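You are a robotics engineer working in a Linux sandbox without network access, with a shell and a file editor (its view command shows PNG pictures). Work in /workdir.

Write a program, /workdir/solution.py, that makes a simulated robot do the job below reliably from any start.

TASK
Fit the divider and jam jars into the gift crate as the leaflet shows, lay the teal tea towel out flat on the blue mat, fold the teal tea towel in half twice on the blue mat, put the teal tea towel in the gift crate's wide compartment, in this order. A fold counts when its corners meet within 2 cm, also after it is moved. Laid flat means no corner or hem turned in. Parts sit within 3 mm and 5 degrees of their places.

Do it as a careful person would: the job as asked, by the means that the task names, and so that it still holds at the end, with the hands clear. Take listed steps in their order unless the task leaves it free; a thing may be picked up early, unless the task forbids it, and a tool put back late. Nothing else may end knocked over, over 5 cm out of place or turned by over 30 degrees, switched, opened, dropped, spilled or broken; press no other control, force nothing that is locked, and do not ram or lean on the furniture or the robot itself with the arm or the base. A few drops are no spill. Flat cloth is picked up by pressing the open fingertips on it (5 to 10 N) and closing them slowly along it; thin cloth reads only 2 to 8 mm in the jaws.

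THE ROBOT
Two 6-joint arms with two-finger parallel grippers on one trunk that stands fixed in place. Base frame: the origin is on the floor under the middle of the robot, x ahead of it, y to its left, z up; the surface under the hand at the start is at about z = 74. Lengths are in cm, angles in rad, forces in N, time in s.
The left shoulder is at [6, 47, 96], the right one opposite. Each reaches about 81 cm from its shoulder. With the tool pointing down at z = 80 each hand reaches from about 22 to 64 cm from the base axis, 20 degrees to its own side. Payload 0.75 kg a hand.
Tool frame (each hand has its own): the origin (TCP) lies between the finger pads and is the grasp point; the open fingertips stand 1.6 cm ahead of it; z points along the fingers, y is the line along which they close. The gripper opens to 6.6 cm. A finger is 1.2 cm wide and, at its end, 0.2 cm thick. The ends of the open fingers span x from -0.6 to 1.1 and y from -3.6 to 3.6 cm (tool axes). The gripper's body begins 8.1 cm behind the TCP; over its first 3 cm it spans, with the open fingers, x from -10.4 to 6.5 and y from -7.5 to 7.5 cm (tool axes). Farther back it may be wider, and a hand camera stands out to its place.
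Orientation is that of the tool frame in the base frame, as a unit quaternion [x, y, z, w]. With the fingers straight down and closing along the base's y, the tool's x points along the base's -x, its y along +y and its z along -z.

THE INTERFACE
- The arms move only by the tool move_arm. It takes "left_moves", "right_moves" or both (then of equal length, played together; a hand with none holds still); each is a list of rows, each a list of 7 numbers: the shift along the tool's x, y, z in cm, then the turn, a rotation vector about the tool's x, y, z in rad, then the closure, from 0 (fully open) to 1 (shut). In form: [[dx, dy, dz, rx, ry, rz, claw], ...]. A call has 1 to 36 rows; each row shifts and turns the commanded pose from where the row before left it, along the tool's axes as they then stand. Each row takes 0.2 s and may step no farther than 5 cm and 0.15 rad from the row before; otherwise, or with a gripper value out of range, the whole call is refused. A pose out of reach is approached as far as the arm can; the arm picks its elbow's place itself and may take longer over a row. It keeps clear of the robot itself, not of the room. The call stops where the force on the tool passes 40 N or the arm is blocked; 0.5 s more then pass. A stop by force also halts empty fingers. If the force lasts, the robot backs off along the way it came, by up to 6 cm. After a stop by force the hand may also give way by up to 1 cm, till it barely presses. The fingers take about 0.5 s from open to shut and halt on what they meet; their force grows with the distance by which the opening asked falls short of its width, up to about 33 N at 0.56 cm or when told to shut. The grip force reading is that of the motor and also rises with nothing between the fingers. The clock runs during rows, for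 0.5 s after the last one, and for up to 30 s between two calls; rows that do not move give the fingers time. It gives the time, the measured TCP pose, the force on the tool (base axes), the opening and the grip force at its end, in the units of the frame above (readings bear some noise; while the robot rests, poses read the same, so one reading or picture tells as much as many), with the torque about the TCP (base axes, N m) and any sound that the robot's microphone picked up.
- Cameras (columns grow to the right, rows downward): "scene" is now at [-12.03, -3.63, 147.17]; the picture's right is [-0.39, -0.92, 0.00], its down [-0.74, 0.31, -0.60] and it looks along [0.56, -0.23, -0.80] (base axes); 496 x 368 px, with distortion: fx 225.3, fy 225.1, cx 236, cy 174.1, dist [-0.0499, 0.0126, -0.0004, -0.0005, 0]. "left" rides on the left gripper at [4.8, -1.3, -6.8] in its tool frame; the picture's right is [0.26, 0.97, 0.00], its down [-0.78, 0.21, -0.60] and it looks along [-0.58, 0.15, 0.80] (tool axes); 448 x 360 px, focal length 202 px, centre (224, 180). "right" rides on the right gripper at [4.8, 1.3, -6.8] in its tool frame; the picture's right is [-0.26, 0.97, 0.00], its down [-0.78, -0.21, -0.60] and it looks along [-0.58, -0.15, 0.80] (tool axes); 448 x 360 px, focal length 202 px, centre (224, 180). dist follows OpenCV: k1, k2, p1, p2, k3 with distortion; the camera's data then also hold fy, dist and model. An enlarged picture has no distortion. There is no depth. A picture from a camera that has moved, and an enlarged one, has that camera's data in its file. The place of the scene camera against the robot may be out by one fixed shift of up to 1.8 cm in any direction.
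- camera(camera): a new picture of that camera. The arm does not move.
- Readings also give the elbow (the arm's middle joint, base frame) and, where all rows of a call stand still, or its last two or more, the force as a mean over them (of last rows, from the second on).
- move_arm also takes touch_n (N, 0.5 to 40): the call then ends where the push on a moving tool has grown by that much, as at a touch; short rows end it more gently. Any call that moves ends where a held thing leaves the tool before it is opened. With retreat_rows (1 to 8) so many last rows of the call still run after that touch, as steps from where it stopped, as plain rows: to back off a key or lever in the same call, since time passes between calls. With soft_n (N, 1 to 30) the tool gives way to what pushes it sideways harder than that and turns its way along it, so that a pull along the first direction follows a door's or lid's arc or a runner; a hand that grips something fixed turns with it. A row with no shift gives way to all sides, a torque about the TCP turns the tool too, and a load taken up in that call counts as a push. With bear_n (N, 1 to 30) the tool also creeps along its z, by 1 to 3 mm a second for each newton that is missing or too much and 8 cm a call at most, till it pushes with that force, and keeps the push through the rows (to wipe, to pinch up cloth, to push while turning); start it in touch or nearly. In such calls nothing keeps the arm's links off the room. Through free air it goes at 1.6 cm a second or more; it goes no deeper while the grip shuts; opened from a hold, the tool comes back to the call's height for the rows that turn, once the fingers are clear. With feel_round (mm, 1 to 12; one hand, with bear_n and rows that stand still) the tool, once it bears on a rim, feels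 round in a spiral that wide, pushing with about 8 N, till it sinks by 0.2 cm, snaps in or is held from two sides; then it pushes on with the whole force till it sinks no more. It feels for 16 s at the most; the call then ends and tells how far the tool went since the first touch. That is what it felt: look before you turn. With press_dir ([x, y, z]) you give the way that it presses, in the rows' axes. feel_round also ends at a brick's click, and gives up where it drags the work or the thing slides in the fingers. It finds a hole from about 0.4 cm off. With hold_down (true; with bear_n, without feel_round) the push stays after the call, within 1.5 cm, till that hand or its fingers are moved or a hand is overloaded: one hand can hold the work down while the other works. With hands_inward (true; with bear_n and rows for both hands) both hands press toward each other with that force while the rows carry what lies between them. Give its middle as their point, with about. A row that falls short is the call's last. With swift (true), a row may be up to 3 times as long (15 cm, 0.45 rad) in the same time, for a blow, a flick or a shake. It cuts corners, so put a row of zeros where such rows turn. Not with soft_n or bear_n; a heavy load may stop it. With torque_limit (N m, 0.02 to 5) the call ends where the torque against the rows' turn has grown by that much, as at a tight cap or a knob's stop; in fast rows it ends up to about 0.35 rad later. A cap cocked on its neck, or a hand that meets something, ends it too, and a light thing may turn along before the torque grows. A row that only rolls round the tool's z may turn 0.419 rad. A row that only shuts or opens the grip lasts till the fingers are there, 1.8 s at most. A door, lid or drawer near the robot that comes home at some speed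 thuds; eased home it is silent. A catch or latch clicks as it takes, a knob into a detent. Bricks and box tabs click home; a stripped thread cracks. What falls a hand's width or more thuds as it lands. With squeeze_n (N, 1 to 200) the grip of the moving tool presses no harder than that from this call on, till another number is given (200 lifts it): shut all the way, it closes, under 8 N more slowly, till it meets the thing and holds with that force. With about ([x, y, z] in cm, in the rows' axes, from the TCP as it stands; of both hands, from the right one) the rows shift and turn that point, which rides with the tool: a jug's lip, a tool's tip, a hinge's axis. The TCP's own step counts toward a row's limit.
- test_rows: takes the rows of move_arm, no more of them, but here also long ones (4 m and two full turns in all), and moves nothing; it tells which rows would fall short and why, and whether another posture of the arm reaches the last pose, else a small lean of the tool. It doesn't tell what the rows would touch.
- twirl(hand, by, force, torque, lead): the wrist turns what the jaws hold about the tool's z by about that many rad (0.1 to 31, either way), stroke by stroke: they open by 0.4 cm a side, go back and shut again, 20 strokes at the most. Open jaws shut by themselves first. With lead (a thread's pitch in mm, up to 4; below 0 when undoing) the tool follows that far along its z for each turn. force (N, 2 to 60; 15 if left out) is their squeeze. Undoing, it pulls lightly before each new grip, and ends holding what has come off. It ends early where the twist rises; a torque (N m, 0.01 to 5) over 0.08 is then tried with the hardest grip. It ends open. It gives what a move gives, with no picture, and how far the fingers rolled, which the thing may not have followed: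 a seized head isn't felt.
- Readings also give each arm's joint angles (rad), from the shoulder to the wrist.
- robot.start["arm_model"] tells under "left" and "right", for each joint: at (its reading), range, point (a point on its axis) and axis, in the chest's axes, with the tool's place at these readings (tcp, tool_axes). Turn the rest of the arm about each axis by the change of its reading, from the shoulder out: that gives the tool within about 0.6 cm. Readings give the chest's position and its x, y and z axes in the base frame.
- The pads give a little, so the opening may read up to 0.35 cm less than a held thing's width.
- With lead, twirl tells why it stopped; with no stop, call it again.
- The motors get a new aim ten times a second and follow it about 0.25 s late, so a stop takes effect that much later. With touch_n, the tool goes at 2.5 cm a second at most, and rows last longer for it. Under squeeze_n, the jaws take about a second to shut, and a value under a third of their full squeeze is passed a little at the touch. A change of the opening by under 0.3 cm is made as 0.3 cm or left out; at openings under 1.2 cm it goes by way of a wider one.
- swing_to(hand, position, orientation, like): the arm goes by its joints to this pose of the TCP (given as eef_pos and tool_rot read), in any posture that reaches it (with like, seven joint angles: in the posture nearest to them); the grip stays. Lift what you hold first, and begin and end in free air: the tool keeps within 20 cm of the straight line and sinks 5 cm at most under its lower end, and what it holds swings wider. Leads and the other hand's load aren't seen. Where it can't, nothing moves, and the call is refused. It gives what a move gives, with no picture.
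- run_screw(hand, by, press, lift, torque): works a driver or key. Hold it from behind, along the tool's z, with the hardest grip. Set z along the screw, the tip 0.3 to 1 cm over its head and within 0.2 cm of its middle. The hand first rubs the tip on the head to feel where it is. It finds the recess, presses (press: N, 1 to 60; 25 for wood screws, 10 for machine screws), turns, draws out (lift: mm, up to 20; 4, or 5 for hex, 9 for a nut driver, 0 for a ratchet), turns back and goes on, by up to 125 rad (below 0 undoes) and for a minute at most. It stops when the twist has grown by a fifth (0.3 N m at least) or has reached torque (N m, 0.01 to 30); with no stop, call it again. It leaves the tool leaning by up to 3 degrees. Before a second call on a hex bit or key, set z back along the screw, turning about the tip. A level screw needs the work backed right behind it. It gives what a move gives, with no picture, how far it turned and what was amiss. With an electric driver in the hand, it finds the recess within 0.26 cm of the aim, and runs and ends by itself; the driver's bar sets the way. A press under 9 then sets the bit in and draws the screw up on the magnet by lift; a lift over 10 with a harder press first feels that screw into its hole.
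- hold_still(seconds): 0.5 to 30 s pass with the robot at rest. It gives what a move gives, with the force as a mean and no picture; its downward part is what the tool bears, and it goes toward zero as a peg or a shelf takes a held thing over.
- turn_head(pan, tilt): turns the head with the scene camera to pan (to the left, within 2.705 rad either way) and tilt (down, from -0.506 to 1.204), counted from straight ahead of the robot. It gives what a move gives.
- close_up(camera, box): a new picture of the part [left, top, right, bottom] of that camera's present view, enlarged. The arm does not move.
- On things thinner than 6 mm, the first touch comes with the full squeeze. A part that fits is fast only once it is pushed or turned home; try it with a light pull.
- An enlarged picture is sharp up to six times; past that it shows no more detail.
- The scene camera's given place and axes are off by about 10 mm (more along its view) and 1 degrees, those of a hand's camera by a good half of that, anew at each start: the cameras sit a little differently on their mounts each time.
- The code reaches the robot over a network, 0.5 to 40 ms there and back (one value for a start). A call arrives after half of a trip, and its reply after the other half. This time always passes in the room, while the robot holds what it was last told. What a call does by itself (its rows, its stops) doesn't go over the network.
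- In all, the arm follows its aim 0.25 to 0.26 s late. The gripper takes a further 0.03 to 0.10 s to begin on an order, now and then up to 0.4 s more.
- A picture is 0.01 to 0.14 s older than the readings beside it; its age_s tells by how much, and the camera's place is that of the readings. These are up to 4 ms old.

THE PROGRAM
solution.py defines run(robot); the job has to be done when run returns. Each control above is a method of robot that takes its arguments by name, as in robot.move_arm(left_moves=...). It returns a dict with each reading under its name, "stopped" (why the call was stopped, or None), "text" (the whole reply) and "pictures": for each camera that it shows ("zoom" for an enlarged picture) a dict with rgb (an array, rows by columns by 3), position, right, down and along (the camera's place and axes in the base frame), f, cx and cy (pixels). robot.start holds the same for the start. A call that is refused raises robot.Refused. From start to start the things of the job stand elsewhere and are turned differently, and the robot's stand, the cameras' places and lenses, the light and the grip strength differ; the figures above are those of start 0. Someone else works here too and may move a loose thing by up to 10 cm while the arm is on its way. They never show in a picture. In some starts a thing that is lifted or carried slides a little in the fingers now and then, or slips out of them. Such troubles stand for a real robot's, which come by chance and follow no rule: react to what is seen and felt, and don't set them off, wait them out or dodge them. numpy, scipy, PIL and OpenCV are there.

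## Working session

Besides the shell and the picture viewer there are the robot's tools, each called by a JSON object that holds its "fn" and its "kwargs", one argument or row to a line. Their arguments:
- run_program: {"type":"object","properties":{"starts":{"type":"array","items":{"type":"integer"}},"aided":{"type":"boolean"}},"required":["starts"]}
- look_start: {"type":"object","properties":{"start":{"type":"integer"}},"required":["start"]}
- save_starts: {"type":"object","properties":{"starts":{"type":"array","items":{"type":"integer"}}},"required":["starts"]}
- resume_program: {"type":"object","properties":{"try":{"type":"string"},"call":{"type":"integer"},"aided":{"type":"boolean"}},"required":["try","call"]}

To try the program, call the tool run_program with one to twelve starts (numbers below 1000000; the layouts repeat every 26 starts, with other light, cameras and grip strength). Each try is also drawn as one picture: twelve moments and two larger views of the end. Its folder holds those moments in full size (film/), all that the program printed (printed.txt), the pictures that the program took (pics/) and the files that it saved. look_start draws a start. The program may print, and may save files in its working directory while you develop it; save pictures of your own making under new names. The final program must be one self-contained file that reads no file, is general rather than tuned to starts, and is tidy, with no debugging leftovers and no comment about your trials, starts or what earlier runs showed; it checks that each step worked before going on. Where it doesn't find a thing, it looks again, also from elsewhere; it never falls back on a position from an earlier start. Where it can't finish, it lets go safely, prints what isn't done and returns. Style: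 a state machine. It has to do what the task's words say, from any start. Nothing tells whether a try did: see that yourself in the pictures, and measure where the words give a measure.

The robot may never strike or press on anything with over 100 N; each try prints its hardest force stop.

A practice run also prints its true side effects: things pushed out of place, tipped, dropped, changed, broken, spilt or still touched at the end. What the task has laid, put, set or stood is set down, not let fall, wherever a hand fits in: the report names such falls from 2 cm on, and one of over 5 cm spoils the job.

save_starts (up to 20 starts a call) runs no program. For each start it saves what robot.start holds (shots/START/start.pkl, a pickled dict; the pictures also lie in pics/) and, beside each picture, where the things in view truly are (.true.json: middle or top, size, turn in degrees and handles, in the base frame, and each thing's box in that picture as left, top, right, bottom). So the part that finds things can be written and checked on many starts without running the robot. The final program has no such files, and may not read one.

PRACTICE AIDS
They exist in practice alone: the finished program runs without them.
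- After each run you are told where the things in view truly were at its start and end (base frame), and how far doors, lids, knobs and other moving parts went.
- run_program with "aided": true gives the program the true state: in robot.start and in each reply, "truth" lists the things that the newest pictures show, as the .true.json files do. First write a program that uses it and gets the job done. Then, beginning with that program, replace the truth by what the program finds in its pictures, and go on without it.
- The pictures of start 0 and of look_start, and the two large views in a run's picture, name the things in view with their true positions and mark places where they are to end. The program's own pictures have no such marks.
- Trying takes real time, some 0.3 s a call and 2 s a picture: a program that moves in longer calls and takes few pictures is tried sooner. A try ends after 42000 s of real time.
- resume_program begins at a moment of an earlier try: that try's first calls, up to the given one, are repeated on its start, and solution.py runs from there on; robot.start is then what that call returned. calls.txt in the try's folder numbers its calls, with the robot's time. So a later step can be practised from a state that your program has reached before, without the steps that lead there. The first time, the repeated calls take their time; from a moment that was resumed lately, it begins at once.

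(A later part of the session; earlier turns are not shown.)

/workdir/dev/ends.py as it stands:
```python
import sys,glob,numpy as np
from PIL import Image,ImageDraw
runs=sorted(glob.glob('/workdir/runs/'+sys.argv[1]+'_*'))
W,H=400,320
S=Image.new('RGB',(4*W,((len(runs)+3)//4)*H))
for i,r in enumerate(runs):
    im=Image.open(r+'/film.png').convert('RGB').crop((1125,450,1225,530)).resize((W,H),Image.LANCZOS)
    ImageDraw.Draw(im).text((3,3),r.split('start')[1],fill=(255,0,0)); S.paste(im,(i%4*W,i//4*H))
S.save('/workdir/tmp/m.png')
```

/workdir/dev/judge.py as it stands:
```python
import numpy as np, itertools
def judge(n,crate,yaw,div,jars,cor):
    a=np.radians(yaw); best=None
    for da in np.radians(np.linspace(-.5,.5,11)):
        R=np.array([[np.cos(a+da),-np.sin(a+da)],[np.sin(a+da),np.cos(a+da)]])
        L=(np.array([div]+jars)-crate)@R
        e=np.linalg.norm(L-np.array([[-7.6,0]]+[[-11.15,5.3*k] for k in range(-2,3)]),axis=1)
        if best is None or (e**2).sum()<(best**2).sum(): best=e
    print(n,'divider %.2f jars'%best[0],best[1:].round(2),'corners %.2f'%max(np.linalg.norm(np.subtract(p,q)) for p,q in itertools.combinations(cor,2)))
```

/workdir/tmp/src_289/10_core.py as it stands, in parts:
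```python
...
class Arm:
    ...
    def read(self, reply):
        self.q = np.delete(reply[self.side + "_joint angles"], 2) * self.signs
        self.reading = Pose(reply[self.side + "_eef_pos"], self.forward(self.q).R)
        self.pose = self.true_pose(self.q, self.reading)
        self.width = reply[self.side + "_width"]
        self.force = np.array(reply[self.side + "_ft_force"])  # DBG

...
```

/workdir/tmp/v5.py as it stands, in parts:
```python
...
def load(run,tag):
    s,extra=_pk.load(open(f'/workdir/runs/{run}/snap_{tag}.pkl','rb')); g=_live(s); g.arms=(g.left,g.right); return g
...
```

{"fn": "run_program", "kwargs": {
  "starts": [146,147,148,149,150,151,152,153,154,155,156,157]
}}

```text
start 146: the program ran to its end; ended at 493 s after 288 calls; force stops 0; side effects: none; picture: runs/289_start146/film.png
truly, at the start (base frame, cm): crate divider middle [47.0, -41.7, 77.0], turned -99.0 degrees; strawberry jam jar middle [49.7, -54.1, 78.0], turned -99.0 degrees; quince jam jar middle [54.9, -48.3, 78.0], turned -99.0 degrees; gooseberry jam jar middle [40.8, -52.7, 78.0], turned -99.0 degrees; rhubarb jam jar middle [37.5, -45.7, 78.0], turned -99.0 degrees; blackberry jam jar middle [46.2, -47.0, 78.0], turned -99.0 degrees; teal tea towel middle [42.2, 23.7, 75.5], its own corners [[54.1, 9.9, 74.1], [63.2, 24.4, 74.1], [23.0, 20.7, 74.1], [32.5, 12.0, 74.1]], 37% lying open; blue mat top [40.0, -2.0, 74.0], turned -90.0 degrees; gift crate's wide compartment top [46.1, -47.7, 74.6], turned -99.0 degrees; gift crate middle [46.6, -44.2, 76.1], turned -99.0 degrees
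truly, at the end (base frame, cm): crate divider middle [47.6, -36.6, 77.0], turned -98.0 degrees; strawberry jam jar middle [37.8, -31.6, 78.0], turned -98.0 degrees; quince jam jar middle [43.1, -32.3, 78.0], turned -99.0 degrees; gooseberry jam jar middle [48.3, -33.0, 78.0], turned -98.0 degrees; rhubarb jam jar middle [53.6, -33.8, 78.0], turned -98.0 degrees; blackberry jam jar middle [58.8, -34.5, 78.0], turned -98.0 degrees; teal tea towel middle [46.2, -48.3, 75.2], its own corners [[56.7, -55.6, 75.2], [57.0, -55.7, 75.0], [56.6, -56.4, 74.8], [56.3, -56.6, 74.7]], 24% lying open; blue mat top [40.0, -2.0, 74.0], turned -90.0 degrees; gift crate's wide compartment top [46.1, -47.6, 74.6], turned -98.0 degrees; gift crate middle [46.6, -44.0, 76.1], turned -98.0 degrees
Done.

start 147: the program ran to its end; ended at 628 s after 364 calls; force stops 0; side effects: none; picture: runs/289_start147/film.png
truly, at the start (base frame, cm): crate divider middle [43.0, -48.0, 77.0], turned -90.0 degrees; strawberry jam jar middle [47.5, -59.8, 78.0], turned -90.0 degrees; quince jam jar middle [51.8, -53.3, 78.0], turned -90.0 degrees; gooseberry jam jar middle [38.5, -59.8, 78.0], turned -90.0 degrees; rhubarb jam jar middle [34.2, -53.3, 78.0], turned -90.0 degrees; blackberry jam jar middle [43.0, -53.3, 78.0], turned -90.0 degrees; teal tea towel middle [42.7, 16.1, 75.4], its own corners [[50.3, -0.6, 74.1], [63.0, 10.9, 74.1], [23.4, 18.5, 74.1], [29.5, 7.2, 74.1]], 37% lying open; blue mat top [45.0, -7.0, 74.0], turned -90.0 degrees; gift crate's wide compartment top [43.0, -54.1, 74.6], turned -90.0 degrees; gift crate middle [43.0, -50.5, 76.1], turned -90.0 degrees
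truly, at the end (base frame, cm): crate divider middle [42.7, -42.8, 77.0], turned -90.0 degrees; strawberry jam jar middle [32.2, -39.3, 78.0], turned -87.0 degrees; quince jam jar middle [37.5, -39.1, 78.0], turned -96.0 degrees; gooseberry jam jar middle [42.8, -39.2, 78.0], turned -89.0 degrees; rhubarb jam jar middle [48.0, -39.0, 78.0], turned -90.0 degrees; blackberry jam jar middle [53.4, -39.1, 78.0], turned -90.0 degrees; teal tea towel middle [43.2, -53.4, 75.0], its own corners [[32.2, -46.7, 75.2], [32.1, -46.4, 75.0], [31.2, -46.9, 74.8], [31.8, -46.4, 74.7]], 26% lying open; blue mat top [45.0, -7.0, 74.0], turned -90.0 degrees; gift crate's wide compartment top [42.9, -53.9, 74.6], turned -90.0 degrees; gift crate middle [42.8, -50.3, 76.1], turned -90.0 degrees
place_jars: a part slipped out of the fingers
Done.

start 148: the program ran to its end; ended at 652 s after 381 calls; force stops 0; side effects: none; picture: runs/289_start148/film.png
truly, at the start (base frame, cm): crate divider middle [49.2, -42.7, 77.0], turned -95.0 degrees; strawberry jam jar middle [52.7, -54.8, 78.0], turned -95.0 degrees; quince jam jar middle [57.5, -48.7, 78.0], turned -95.0 degrees; gooseberry jam jar middle [43.7, -54.1, 78.0], turned -95.0 degrees; rhubarb jam jar middle [40.0, -47.3, 78.0], turned -95.0 degrees; blackberry jam jar middle [48.8, -48.0, 78.0], turned -95.0 degrees; teal tea towel middle [46.9, 21.2, 75.5], its own corners [[58.9, 7.4, 74.1], [67.8, 22.0, 74.1], [27.6, 18.2, 74.1], [37.3, 9.4, 74.1]], 37% lying open; blue mat top [45.0, -7.0, 74.0], turned -90.0 degrees; gift crate's wide compartment top [48.7, -48.8, 74.6], turned -95.0 degrees; gift crate middle [49.0, -45.2, 76.1], turned -95.0 degrees
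truly, at the end (base frame, cm): crate divider middle [50.0, -37.3, 77.0], turned -95.0 degrees; strawberry jam jar middle [39.9, -32.9, 78.0], turned -94.0 degrees; quince jam jar middle [45.2, -33.3, 78.0], turned -94.0 degrees; gooseberry jam jar middle [50.3, -33.8, 78.0], turned -95.0 degrees; rhubarb jam jar middle [55.8, -34.4, 78.0], turned -96.0 degrees; blackberry jam jar middle [61.0, -34.9, 78.0], turned -95.0 degrees; teal tea towel middle [48.9, -49.2, 75.0], its own corners [[59.0, -57.4, 75.1], [59.5, -57.2, 75.0], [59.7, -56.7, 74.9], [59.8, -56.7, 74.7]], 26% lying open; blue mat top [45.0, -7.0, 74.0], turned -90.0 degrees; gift crate's wide compartment top [49.0, -48.5, 74.6], turned -95.0 degrees; gift crate middle [49.4, -44.9, 76.1], turned -95.0 degrees
place_divider: a part slipped out of the fingers
place_jars: a part slipped out of the fingers
place_jars: a part slipped out of the fingers
Done.

start 149: the program ran to its end; ended at 522 s after 312 calls; force stops 0; side effects: none; picture: runs/289_start149/film.png
truly, at the start (base frame, cm): crate divider middle [48.2, -49.8, 77.0], turned 139.0 degrees; strawberry jam jar middle [36.3, -45.6, 78.0], turned 139.0 degrees; quince jam jar middle [38.4, -53.1, 78.0], turned 139.0 degrees; gooseberry jam jar middle [42.2, -38.7, 78.0], turned 139.0 degrees; rhubarb jam jar middle [49.9, -39.7, 78.0], turned 139.0 degrees; blackberry jam jar middle [44.2, -46.4, 78.0], turned 139.0 degrees; teal tea towel middle [44.9, 22.9, 75.5], its own corners [[51.4, 5.9, 74.1], [64.9, 16.4, 74.1], [25.8, 26.8, 74.1], [31.7, 15.2, 74.1]], 37% lying open; blue mat top [45.0, -7.0, 74.0], turned -90.0 degrees; gift crate's wide compartment top [43.6, -45.9, 74.6], turned 139.0 degrees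; gift crate middle [46.3, -48.2, 76.1], turned 139.0 degrees
truly, at the end (base frame, cm): crate divider middle [52.6, -53.4, 77.0], turned 140.0 degrees; strawberry jam jar middle [62.1, -47.5, 78.0], turned 140.0 degrees; quince jam jar middle [58.6, -51.6, 78.0], turned 140.0 degrees; gooseberry jam jar middle [55.2, -55.8, 78.0], turned 140.0 degrees; rhubarb jam jar middle [52.0, -59.7, 78.0], turned 140.0 degrees; blackberry jam jar middle [48.2, -63.8, 78.0], turned 140.0 degrees; teal tea towel middle [44.0, -45.7, 75.0], its own corners [[31.6, -49.6, 75.1], [31.3, -50.1, 74.9], [31.3, -49.1, 74.8], [31.2, -48.7, 74.7]], 26% lying open; blue mat top [45.0, -7.0, 74.0], turned -90.0 degrees; gift crate's wide compartment top [44.0, -46.2, 74.6], turned 140.0 degrees; gift crate middle [46.7, -48.5, 76.1], turned 140.0 degrees
Done.

start 150: the program ran to its end; ended at 526 s after 302 calls; force stops 0; side effects: none; picture: runs/289_start150/film.png
truly, at the start (base frame, cm): crate divider middle [46.2, -43.5, 77.0], turned -104.0 degrees; strawberry jam jar middle [47.7, -56.0, 78.0], turned -104.0 degrees; quince jam jar middle [53.4, -50.8, 78.0], turned -104.0 degrees; gooseberry jam jar middle [39.0, -53.8, 78.0], turned -104.0 degrees; rhubarb jam jar middle [36.4, -46.5, 78.0], turned -104.0 degrees; blackberry jam jar middle [44.9, -48.6, 78.0], turned -104.0 degrees; teal tea towel middle [41.5, 23.2, 75.5], its own corners [[53.9, 9.8, 74.1], [62.4, 24.6, 74.1], [22.3, 19.5, 74.1], [32.1, 11.0, 74.1]], 37% lying open; blue mat top [40.0, -7.0, 74.0], turned -90.0 degrees; gift crate's wide compartment top [44.7, -49.4, 74.6], turned -104.0 degrees; gift crate middle [45.6, -45.9, 76.1], turned -104.0 degrees
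truly, at the end (base frame, cm): crate divider middle [47.3, -38.6, 77.0], turned -104.0 degrees; strawberry jam jar middle [38.1, -32.4, 78.0], turned -104.0 degrees; quince jam jar middle [43.2, -33.7, 78.0], turned -104.0 degrees; gooseberry jam jar middle [48.4, -35.1, 78.0], turned -104.0 degrees; rhubarb jam jar middle [53.5, -36.3, 78.0], turned -104.0 degrees; blackberry jam jar middle [58.6, -37.5, 78.0], turned -104.0 degrees; teal tea towel middle [44.2, -49.7, 75.0], its own corners [[53.3, -58.9, 75.2], [53.2, -59.2, 75.0], [53.5, -59.3, 74.8], [53.1, -59.6, 74.7]], 26% lying open; blue mat top [40.0, -7.0, 74.0], turned -90.0 degrees; gift crate's wide compartment top [44.7, -49.4, 74.6], turned -104.0 degrees; gift crate middle [45.6, -45.9, 76.1], turned -104.0 degrees
Done.

start 151: the program ran to its end; ended at 517 s after 292 calls; force stops 0; side effects: none; picture: runs/289_start151/film.png
truly, at the start (base frame, cm): crate divider middle [43.0, -38.0, 77.0], turned -90.0 degrees; strawberry jam jar middle [47.5, -49.8, 78.0], turned -90.0 degrees; quince jam jar middle [51.8, -43.3, 78.0], turned -90.0 degrees; gooseberry jam jar middle [38.5, -49.8, 78.0], turned -90.0 degrees; rhubarb jam jar middle [34.2, -43.3, 78.0], turned -90.0 degrees; blackberry jam jar middle [43.0, -43.3, 78.0], turned -90.0 degrees; teal tea towel middle [45.4, 29.4, 75.5], its own corners [[58.3, 16.5, 74.1], [66.2, 31.7, 74.1], [26.4, 24.9, 74.1], [36.3, 16.7, 74.1]], 37% lying open; blue mat top [45.0, 3.0, 74.0], turned -90.0 degrees; gift crate's wide compartment top [43.0, -44.1, 74.6], turned -90.0 degrees; gift crate middle [43.0, -40.5, 76.1], turned -90.0 degrees
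truly, at the end (base frame, cm): crate divider middle [43.0, -32.7, 77.0], turned -90.0 degrees; strawberry jam jar middle [32.5, -29.1, 78.0], turned -90.0 degrees; quince jam jar middle [37.9, -29.1, 78.0], turned -90.0 degrees; gooseberry jam jar middle [43.2, -29.2, 78.0], turned -90.0 degrees; rhubarb jam jar middle [48.5, -29.1, 78.0], turned -90.0 degrees; blackberry jam jar middle [53.8, -29.0, 78.0], turned -90.0 degrees; teal tea towel middle [42.9, -44.1, 75.1], its own corners [[53.8, -51.4, 75.2], [53.8, -51.7, 75.0], [54.2, -50.5, 74.9], [54.3, -50.8, 74.7]], 26% lying open; blue mat top [45.0, 3.0, 74.0], turned -90.0 degrees; gift crate's wide compartment top [43.1, -43.8, 74.6], turned -90.0 degrees; gift crate middle [43.1, -40.2, 76.1], turned -90.0 degrees
Done.

start 152: the program ran to its end; ended at 542 s after 327 calls; force stops 0; side effects: none; picture: runs/289_start152/film.png
truly, at the start (base frame, cm): crate divider middle [41.5, -48.3, 77.0], turned 91.0 degrees; strawberry jam jar middle [36.9, -36.6, 78.0], turned 91.0 degrees; quince jam jar middle [32.7, -43.1, 78.0], turned 91.0 degrees; gooseberry jam jar middle [45.9, -36.4, 78.0], turned 91.0 degrees; rhubarb jam jar middle [50.3, -42.9, 78.0], turned 91.0 degrees; blackberry jam jar middle [41.5, -43.0, 78.0], turned 91.0 degrees; teal tea towel middle [42.3, 21.4, 75.4], its own corners [[56.6, 10.0, 74.1], [62.8, 26.0, 74.1], [23.8, 15.1, 74.1], [35.0, 8.0, 74.1]], 37% lying open; blue mat top [45.0, -7.0, 74.0], turned -90.0 degrees; gift crate's wide compartment top [41.5, -42.2, 74.6], turned 91.0 degrees; gift crate middle [41.5, -45.8, 76.1], turned 91.0 degrees
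truly, at the end (base frame, cm): crate divider middle [41.4, -53.7, 77.0], turned 91.0 degrees; strawberry jam jar middle [52.1, -57.1, 78.0], turned 91.0 degrees; quince jam jar middle [46.8, -57.3, 78.0], turned 91.0 degrees; gooseberry jam jar middle [41.4, -57.2, 78.0], turned 91.0 degrees; rhubarb jam jar middle [36.2, -57.4, 78.0], turned 91.0 degrees; blackberry jam jar middle [31.0, -57.3, 78.0], turned 90.0 degrees; teal tea towel middle [43.0, -44.0, 75.6], its own corners [[53.2, -50.5, 75.2], [54.2, -50.1, 75.0], [54.2, -50.0, 74.8], [53.8, -50.3, 74.7]], 23% lying open; blue mat top [45.0, -7.0, 74.0], turned -90.0 degrees; gift crate's wide compartment top [41.4, -42.5, 74.6], turned 91.0 degrees; gift crate middle [41.4, -46.1, 76.1], turned 91.0 degrees
Done.

start 153: the program ran to its end; ended at 510 s after 292 calls; force stops 0; side effects: none; picture: runs/289_start153/film.png
truly, at the start (base frame, cm): crate divider middle [44.0, -45.0, 77.0], turned -161.0 degrees; strawberry jam jar middle [34.3, -53.1, 78.0], turned -161.0 degrees; quince jam jar middle [41.8, -55.0, 78.0], turned -161.0 degrees; gooseberry jam jar middle [31.3, -44.6, 78.0], turned -161.0 degrees; rhubarb jam jar middle [36.1, -38.4, 78.0], turned -161.0 degrees; blackberry jam jar middle [39.0, -46.7, 78.0], turned -161.0 degrees; teal tea towel middle [42.6, 23.1, 75.5], its own corners [[54.6, 9.4, 74.1], [63.5, 24.1, 74.1], [23.3, 19.9, 74.1], [32.6, 11.1, 74.1]], 37% lying open; blue mat top [45.0, -7.0, 74.0], turned -90.0 degrees; gift crate's wide compartment top [38.2, -47.0, 74.6], turned -161.0 degrees; gift crate middle [41.6, -45.8, 76.1], turned -161.0 degrees
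truly, at the end (base frame, cm): crate divider middle [49.2, -43.2, 77.0], turned -161.0 degrees; strawberry jam jar middle [49.0, -32.2, 78.0], turned -161.0 degrees; quince jam jar middle [50.8, -37.2, 78.0], turned -161.0 degrees; gooseberry jam jar middle [52.5, -42.3, 78.0], turned -161.0 degrees; rhubarb jam jar middle [54.1, -47.2, 78.0], turned -161.0 degrees; blackberry jam jar middle [56.0, -52.0, 78.0], turned -161.0 degrees; teal tea towel middle [38.3, -47.6, 75.1], its own corners [[36.0, -60.5, 75.1], [36.2, -61.1, 74.9], [35.4, -60.1, 74.9], [35.2, -60.3, 74.7]], 26% lying open; blue mat top [45.0, -7.0, 74.0], turned -90.0 degrees; gift crate's wide compartment top [38.6, -46.9, 74.6], turned -161.0 degrees; gift crate middle [42.0, -45.8, 76.1], turned -161.0 degrees
Done.

start 154: the program ran to its end; ended at 619 s after 370 calls; force stops 0; side effects: none; picture: runs/289_start154/film.png
truly, at the start (base frame, cm): crate divider middle [42.5, -45.4, 77.0], turned 170.0 degrees; strawberry jam jar middle [30.1, -47.9, 78.0], turned 170.0 degrees; quince jam jar middle [35.7, -53.2, 78.0], turned 170.0 degrees; gooseberry jam jar middle [31.6, -39.0, 78.0], turned 170.0 degrees; rhubarb jam jar middle [38.7, -35.9, 78.0], turned 170.0 degrees; blackberry jam jar middle [37.2, -44.5, 78.0], turned 170.0 degrees; teal tea towel middle [44.4, 20.1, 75.5], its own corners [[58.6, 8.6, 74.1], [65.0, 24.5, 74.1], [26.1, 13.7, 74.1], [36.8, 6.8, 74.1]], 37% lying open; blue mat top [45.0, -7.0, 74.0], turned -90.0 degrees; gift crate middle [40.0, -45.0, 76.1], turned 170.0 degrees
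truly, at the end (base frame, cm): crate divider middle [47.9, -46.3, 77.0], turned 170.0 degrees; strawberry jam jar middle [53.0, -36.5, 78.0], turned 170.0 degrees; quince jam jar middle [52.2, -41.9, 78.0], turned 171.0 degrees; gooseberry jam jar middle [51.2, -46.9, 78.0], turned 170.0 degrees; rhubarb jam jar middle [50.3, -52.1, 78.0], turned 175.0 degrees; blackberry jam jar middle [49.4, -57.4, 78.0], turned 170.0 degrees; teal tea towel middle [36.2, -44.8, 75.1], its own corners [[27.6, -54.5, 75.2], [27.6, -55.0, 75.0], [27.6, -54.9, 74.8], [27.1, -54.6, 74.7]], 26% lying open; blue mat top [45.0, -7.0, 74.0], turned -90.0 degrees; gift crate's wide compartment top [36.8, -44.5, 74.6], turned 170.0 degrees; gift crate middle [40.3, -45.1, 76.1], turned 170.0 degrees
place_jars: the yellow jar does not go into its pocket
Done.

start 155: the program ran to its end; ended at 507 s after 290 calls; force stops 0; side effects: none; picture: runs/289_start155/film.png
truly, at the start (base frame, cm): crate divider middle [42.4, -44.3, 77.0], turned -66.0 degrees; strawberry jam jar middle [51.3, -53.2, 78.0], turned -66.0 degrees; quince jam jar middle [52.6, -45.5, 78.0], turned -66.0 degrees; gooseberry jam jar middle [43.1, -56.9, 78.0], turned -66.0 degrees; rhubarb jam jar middle [36.5, -52.8, 78.0], turned -66.0 degrees; blackberry jam jar middle [44.6, -49.2, 78.0], turned -66.0 degrees; teal tea towel middle [43.6, 19.4, 75.5], its own corners [[57.0, 7.0, 74.1], [64.3, 22.5, 74.1], [24.9, 14.0, 74.1], [35.2, 6.5, 74.1]], 37% lying open; blue mat top [45.0, -7.0, 74.0], turned -90.0 degrees; gift crate's wide compartment top [44.9, -49.8, 74.6], turned -66.0 degrees; gift crate middle [43.4, -46.6, 76.1], turned -66.0 degrees
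truly, at the end (base frame, cm): crate divider middle [40.2, -39.5, 77.0], turned -65.0 degrees; strawberry jam jar middle [29.1, -40.7, 78.0], turned -66.0 degrees; quince jam jar middle [33.8, -38.5, 78.0], turned -65.0 degrees; gooseberry jam jar middle [38.7, -36.1, 78.0], turned -65.0 degrees; rhubarb jam jar middle [43.4, -34.0, 78.0], turned -65.0 degrees; blackberry jam jar middle [48.2, -31.7, 78.0], turned -66.0 degrees; teal tea towel middle [43.8, -48.7, 75.5], its own corners [[31.7, -47.0, 75.2], [31.0, -47.4, 74.9], [31.1, -47.6, 74.8], [31.3, -47.1, 74.7]], 21% lying open; blue mat top [45.0, -7.0, 74.0], turned -90.0 degrees; gift crate's wide compartment top [44.7, -49.6, 74.6], turned -65.0 degrees; gift crate middle [43.3, -46.3, 76.1], turned -65.0 degrees
Done.

start 156: the program ran to its end; ended at 547 s after 327 calls; force stops 0; side effects: none; picture: runs/289_start156/film.png
truly, at the start (base frame, cm): crate divider middle [51.5, -46.5, 77.0], turned 170.0 degrees; strawberry jam jar middle [39.1, -49.0, 78.0], turned 170.0 degrees; quince jam jar middle [44.8, -54.3, 78.0], turned 170.0 degrees; gooseberry jam jar middle [40.6, -40.1, 78.0], turned 170.0 degrees; rhubarb jam jar middle [47.7, -37.0, 78.0], turned 170.0 degrees; blackberry jam jar middle [46.2, -45.6, 78.0], turned 170.0 degrees; teal tea towel middle [45.3, 19.8, 75.5], its own corners [[56.1, 5.2, 74.1], [66.2, 19.0, 74.1], [25.9, 18.1, 74.1], [34.6, 8.8, 74.1]], 37% lying open; blue mat top [45.0, -7.0, 74.0], turned -90.0 degrees; gift crate's wide compartment top [45.5, -45.5, 74.6], turned 170.0 degrees; gift crate middle [49.0, -46.1, 76.1], turned 170.0 degrees
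truly, at the end (base frame, cm): crate divider middle [56.9, -47.8, 77.0], turned 170.0 degrees; strawberry jam jar middle [62.2, -38.1, 78.0], turned 170.0 degrees; quince jam jar middle [61.3, -43.4, 78.0], turned 170.0 degrees; gooseberry jam jar middle [60.4, -48.5, 78.0], turned 170.0 degrees; rhubarb jam jar middle [59.2, -53.8, 78.0], turned 170.0 degrees; blackberry jam jar middle [58.5, -59.0, 78.0], turned 170.0 degrees; teal tea towel middle [45.7, -46.1, 74.9], its own corners [[36.4, -55.3, 75.2], [36.2, -55.8, 75.0], [36.8, -55.8, 74.8], [36.3, -55.4, 74.7]], 26% lying open; blue mat top [45.0, -7.0, 74.0], turned -90.0 degrees; gift crate's wide compartment top [45.8, -45.9, 74.6], turned 170.0 degrees; gift crate middle [49.3, -46.5, 76.1], turned 170.0 degrees
Done.

start 157: the program ran to its end; ended at 511 s after 293 calls; force stops 0; side effects: none; picture: runs/289_start157/film.png
truly, at the start (base frame, cm): crate divider middle [37.8, -46.5, 77.0], turned -14.0 degrees; strawberry jam jar middle [50.3, -44.9, 78.0], turned -14.0 degrees; quince jam jar middle [45.0, -39.2, 78.0], turned -14.0 degrees; gooseberry jam jar middle [48.2, -53.7, 78.0], turned -14.0 degrees; rhubarb jam jar middle [40.8, -56.3, 78.0], turned -14.0 degrees; blackberry jam jar middle [42.9, -47.8, 78.0], turned -14.0 degrees; teal tea towel middle [44.0, 20.8, 75.5], its own corners [[54.7, 6.0, 74.1], [65.0, 19.7, 74.1], [24.6, 19.6, 74.1], [32.3, 9.9, 74.1]], 37% lying open; blue mat top [45.0, -7.0, 74.0], turned -90.0 degrees; gift crate's wide compartment top [43.7, -47.9, 74.6], turned -14.0 degrees; gift crate middle [40.2, -47.1, 76.1], turned -14.0 degrees
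truly, at the end (base frame, cm): crate divider middle [32.5, -45.3, 77.0], turned -13.0 degrees; strawberry jam jar middle [26.6, -54.9, 78.0], turned -13.0 degrees; quince jam jar middle [27.7, -49.6, 78.0], turned -13.0 degrees; gooseberry jam jar middle [28.9, -44.5, 78.0], turned -13.0 degrees; rhubarb jam jar middle [30.2, -39.3, 78.0], turned -13.0 degrees; blackberry jam jar middle [31.5, -34.3, 78.0], turned -13.0 degrees; teal tea towel middle [42.3, -47.7, 75.5], its own corners [[33.2, -56.3, 75.1], [33.2, -56.9, 75.0], [33.3, -57.1, 74.9], [33.3, -56.9, 74.7]], 22% lying open; blue mat top [45.0, -7.0, 74.0], turned -90.0 degrees; gift crate's wide compartment top [43.3, -47.8, 74.6], turned -13.0 degrees; gift crate middle [39.8, -47.0, 76.1], turned -13.0 degrees
Done.
```

```bash
cd /workdir && cat > tmp/j289.py <<'E'
exec(open('/workdir/dev/judge.py').read())
judge(146,[46.6,-44.0],-98,[47.6,-36.6],[[37.8,-31.6],[43.1,-32.3],[48.3,-33.0],[53.6,-33.8],[58.8,-34.5]],[[56.7,-55.6,75.2],[57.0,-55.7,75.0],[56.6,-56.4,74.8],[56.3,-56.6,74.7]])
judge(147,[42.8,-50.3],-90,[42.7,-42.8],[[32.2,-39.3],[37.5,-39.1],[42.8,-39.2],[48.0,-39.0],[53.4,-39.1]],[[32.2,-46.7,75.2],[32.1,-46.4,75.0],[31.2,-46.9,74.8],[31.8,-46.4,74.7]])
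judge(148,[49.4,-44.9],-95,[50.0,-37.3],[[39.9,-32.9],[45.2,-33.3],[50.3,-33.8],[55.8,-34.4],[61.0,-34.9]],[[59.0,-57.4,75.1],[59.5,-57.2,75.0],[59.7,-56.7,74.9],[59.8,-56.7,74.7]])
judge(149,[46.7,-48.5],140,[52.6,-53.4],[[62.1,-47.5],[58.6,-51.6],[55.2,-55.8],[52.0,-59.7],[48.2,-63.8]],[[31.6,-49.6,75.1],[31.3,-50.1,74.9],[31.3,-49.1,74.8],[31.2,-48.7,74.7]])
judge(150,[45.6,-45.9],-104,[47.3,-38.6],[[38.1,-32.4],[43.2,-33.7],[48.4,-35.1],[53.5,-36.3],[58.6,-37.5]],[[53.3,-58.9,75.2],[53.2,-59.2,75.0],[53.5,-59.3,74.8],[53.1,-59.6,74.7]])
judge(151,[43.1,-40.2],-90,[43.0,-32.7],[[32.5,-29.1],[37.9,-29.1],[43.2,-29.2],[48.5,-29.1],[53.8,-29.0]],[[53.8,-51.4,75.2],[53.8,-51.7,75.0],[54.2,-50.5,74.9],[54.3,-50.8,74.7]])
judge(152,[41.4,-46.1],91,[41.4,-53.7],[[52.1,-57.1],[46.8,-57.3],[41.4,-57.2],[36.2,-57.4],[31.0,-57.3]],[[53.2,-50.5,75.2],[54.2,-50.1,75.0],[54.2,-50.0,74.8],[53.8,-50.3,74.7]])
judge(153,[42.0,-45.8],-161,[49.2,-43.2],[[49.0,-32.2],[50.8,-37.2],[52.5,-42.3],[54.1,-47.2],[56.0,-52.0]],[[36.0,-60.5,75.1],[36.2,-61.1,74.9],[35.4,-60.1,74.9],[35.2,-60.3,74.7]])
judge(154,[40.3,-45.1],170,[47.9,-46.3],[[53.0,-36.5],[52.2,-41.9],[51.2,-46.9],[50.3,-52.1],[49.4,-57.4]],[[27.6,-54.5,75.2],[27.6,-55.0,75.0],[27.6,-54.9,74.8],[27.1,-54.6,74.7]])
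judge(155,[43.3,-46.3],-65,[40.2,-39.5],[[29.1,-40.7],[33.8,-38.5],[38.7,-36.1],[43.4,-34.0],[48.2,-31.7]],[[31.7,-47.0,75.2],[31.0,-47.4,74.9],[31.1,-47.6,74.8],[31.3,-47.1,74.7]])
judge(156,[49.3,-46.5],170,[56.9,-47.8],[[62.2,-38.1],[61.3,-43.4],[60.4,-48.5],[59.2,-53.8],[58.5,-59.0]],[[36.4,-55.3,75.2],[36.2,-55.8,75.0],[36.8,-55.8,74.8],[36.3,-55.4,74.7]])
judge(157,[39.8,-47.0],-13,[32.5,-45.3],[[26.6,-54.9],[27.7,-49.6],[28.9,-44.5],[30.2,-39.3],[31.5,-34.3]],[[33.2,-56.3,75.1],[33.2,-56.9,75.0],[33.3,-57.1,74.9],[33.3,-56.9,74.7]])
E
python3 tmp/j289.py; python3 dev/ends.py 289
```

```text
146 divider 0.17 jars [0.2  0.15 0.06 0.12 0.08] corners 1.19
147 divider 0.12 jars [0.11 0.1  0.08 0.13 0.06] corners 1.10
148 divider 0.12 jars [0.1  0.03 0.15 0.13 0.1 ] corners 1.14
149 divider 0.09 jars [0.09 0.05 0.12 0.19 0.2 ] corners 1.42
150 divider 0.17 jars [0.12 0.1  0.08 0.09 0.17] corners 0.88
151 divider 0.16 jars [0.1  0.09 0.16 0.07 0.11] corners 1.27
152 divider 0.07 jars [0.06 0.1  0.11 0.1  0.11] corners 1.19
153 divider 0.10 jars [0.09 0.07 0.17 0.18 0.14] corners 1.30
154 divider 0.14 jars [0.08 0.15 0.12 0.14 0.11] corners 0.71
155 divider 0.14 jars [0.12 0.08 0.13 0.05 0.03] corners 0.94
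156 divider 0.15 jars [0.01 0.11 0.14 0.11 0.17] corners 0.75
157 divider 0.10 jars [0.12 0.05 0.05 0.06 0.22] corners 0.83
```

View /workdir/tmp/m.png

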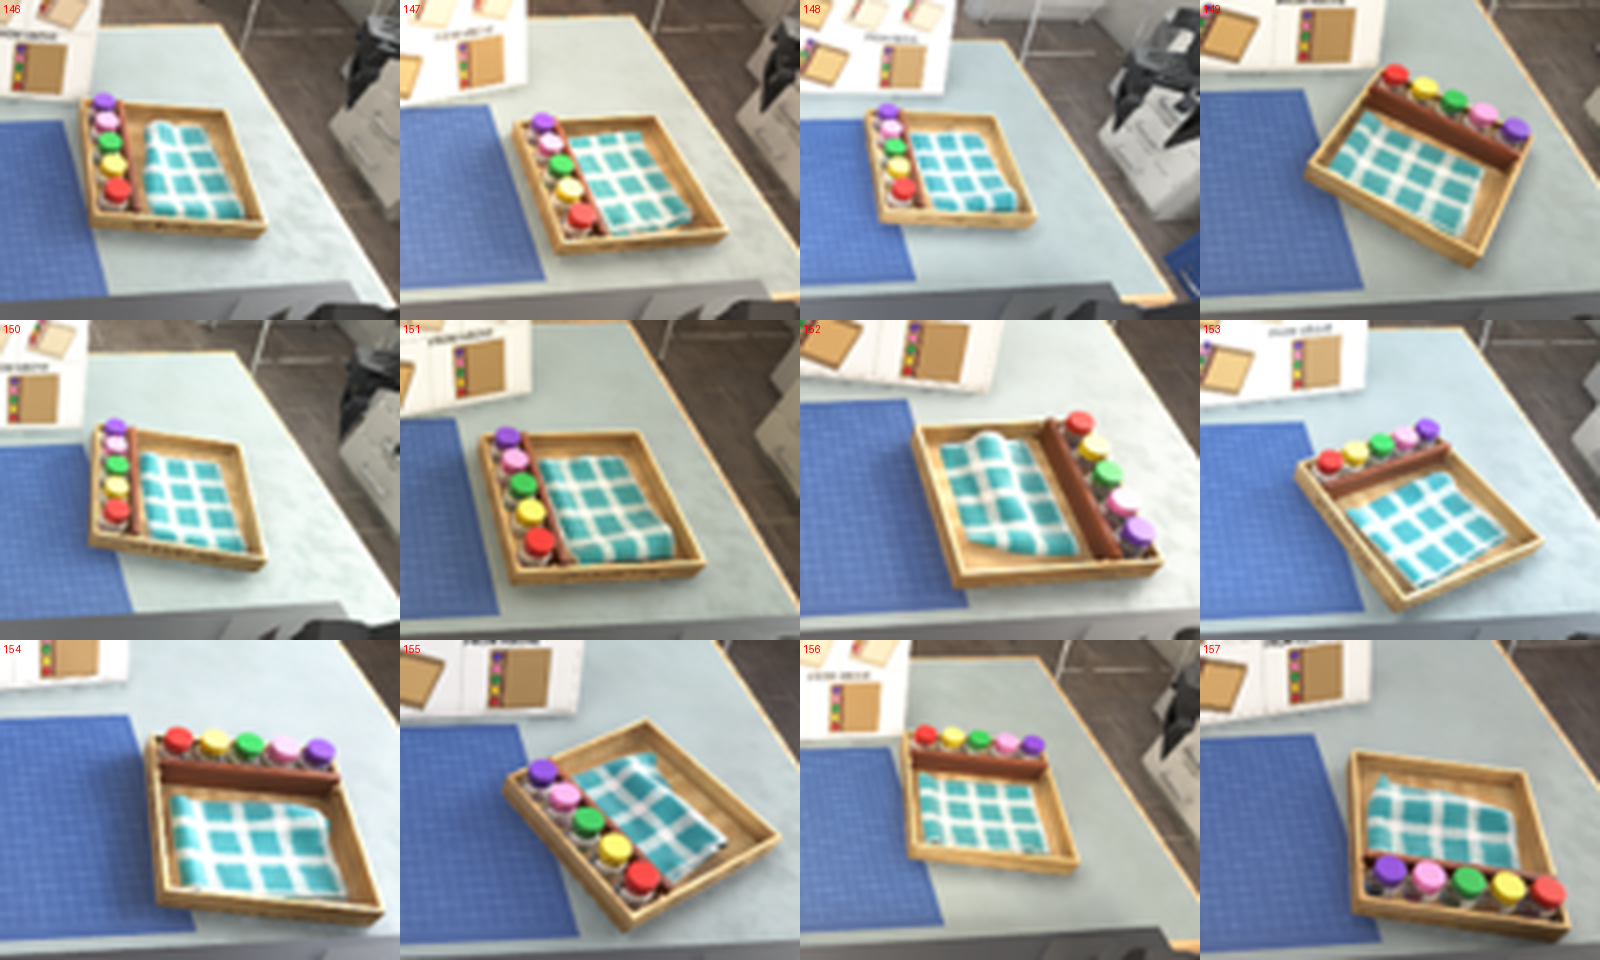

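```bash
cd /workdir && cat > dev/flat.py <<'E'
import sys,glob,json,cv2,numpy as np
from PIL import Image,ImageDraw
out=[]
for r in sorted(glob.glob('runs/%s_*'%sys.argv[1])):
    c=[]
    for f in sorted(glob.glob(r+'/pics/*_zoom.png')):
        j=json.load(open(f[:-3]+'json')); im=cv2.imread(f); h=cv2.cvtColor(im,cv2.COLOR_BGR2HSV)
        m=((abs(h[...,0].astype(int)-90)<9)&(h[...,1]>105)&(h[...,2]>70)).astype(np.uint8); m=cv2.morphologyEx(m,cv2.MORPH_OPEN,np.ones((5,5)))
        v,u=np.nonzero(m)
        if len(u)<200: continue
        d=np.outer((u-j['cx'])/j['f'],j['right'])+np.outer((v-j['cy'])/j['f'],j['down'])+j['along']
        p=(j['position']+d*((74-j['position'][2])/d[:,2])[:,None])[:,:2]; p=p[(p[:,0]<68)&(p[:,1]>-36)&(p[:,1]<45)]
        if len(p)>200: c.append((f,cv2.contourArea(cv2.convexHull(p.astype(np.float32)))))
    big=[i for i,(f,a) in enumerate(c) if a>1150]
    out.append((r[-3:],c[big[-1]-1][0]))
S=Image.new('RGB',(4*400,3*300))
for i,(n,f) in enumerate(out):
    im=Image.open(f).convert('RGB').resize((400,300),Image.LANCZOS); ImageDraw.Draw(im).text((3,3),n+' '+f.split('/')[-1],fill=(255,0,0)); S.paste(im,(i%4*400,i//4*300))
S.save('tmp/m.png')
E
python3 dev/flat.py 289; ls runs/289_start150/pics | grep zoom.png | head -4
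```

```text
005_zoom.png
053_zoom.png
055_zoom.png
056_zoom.png
```

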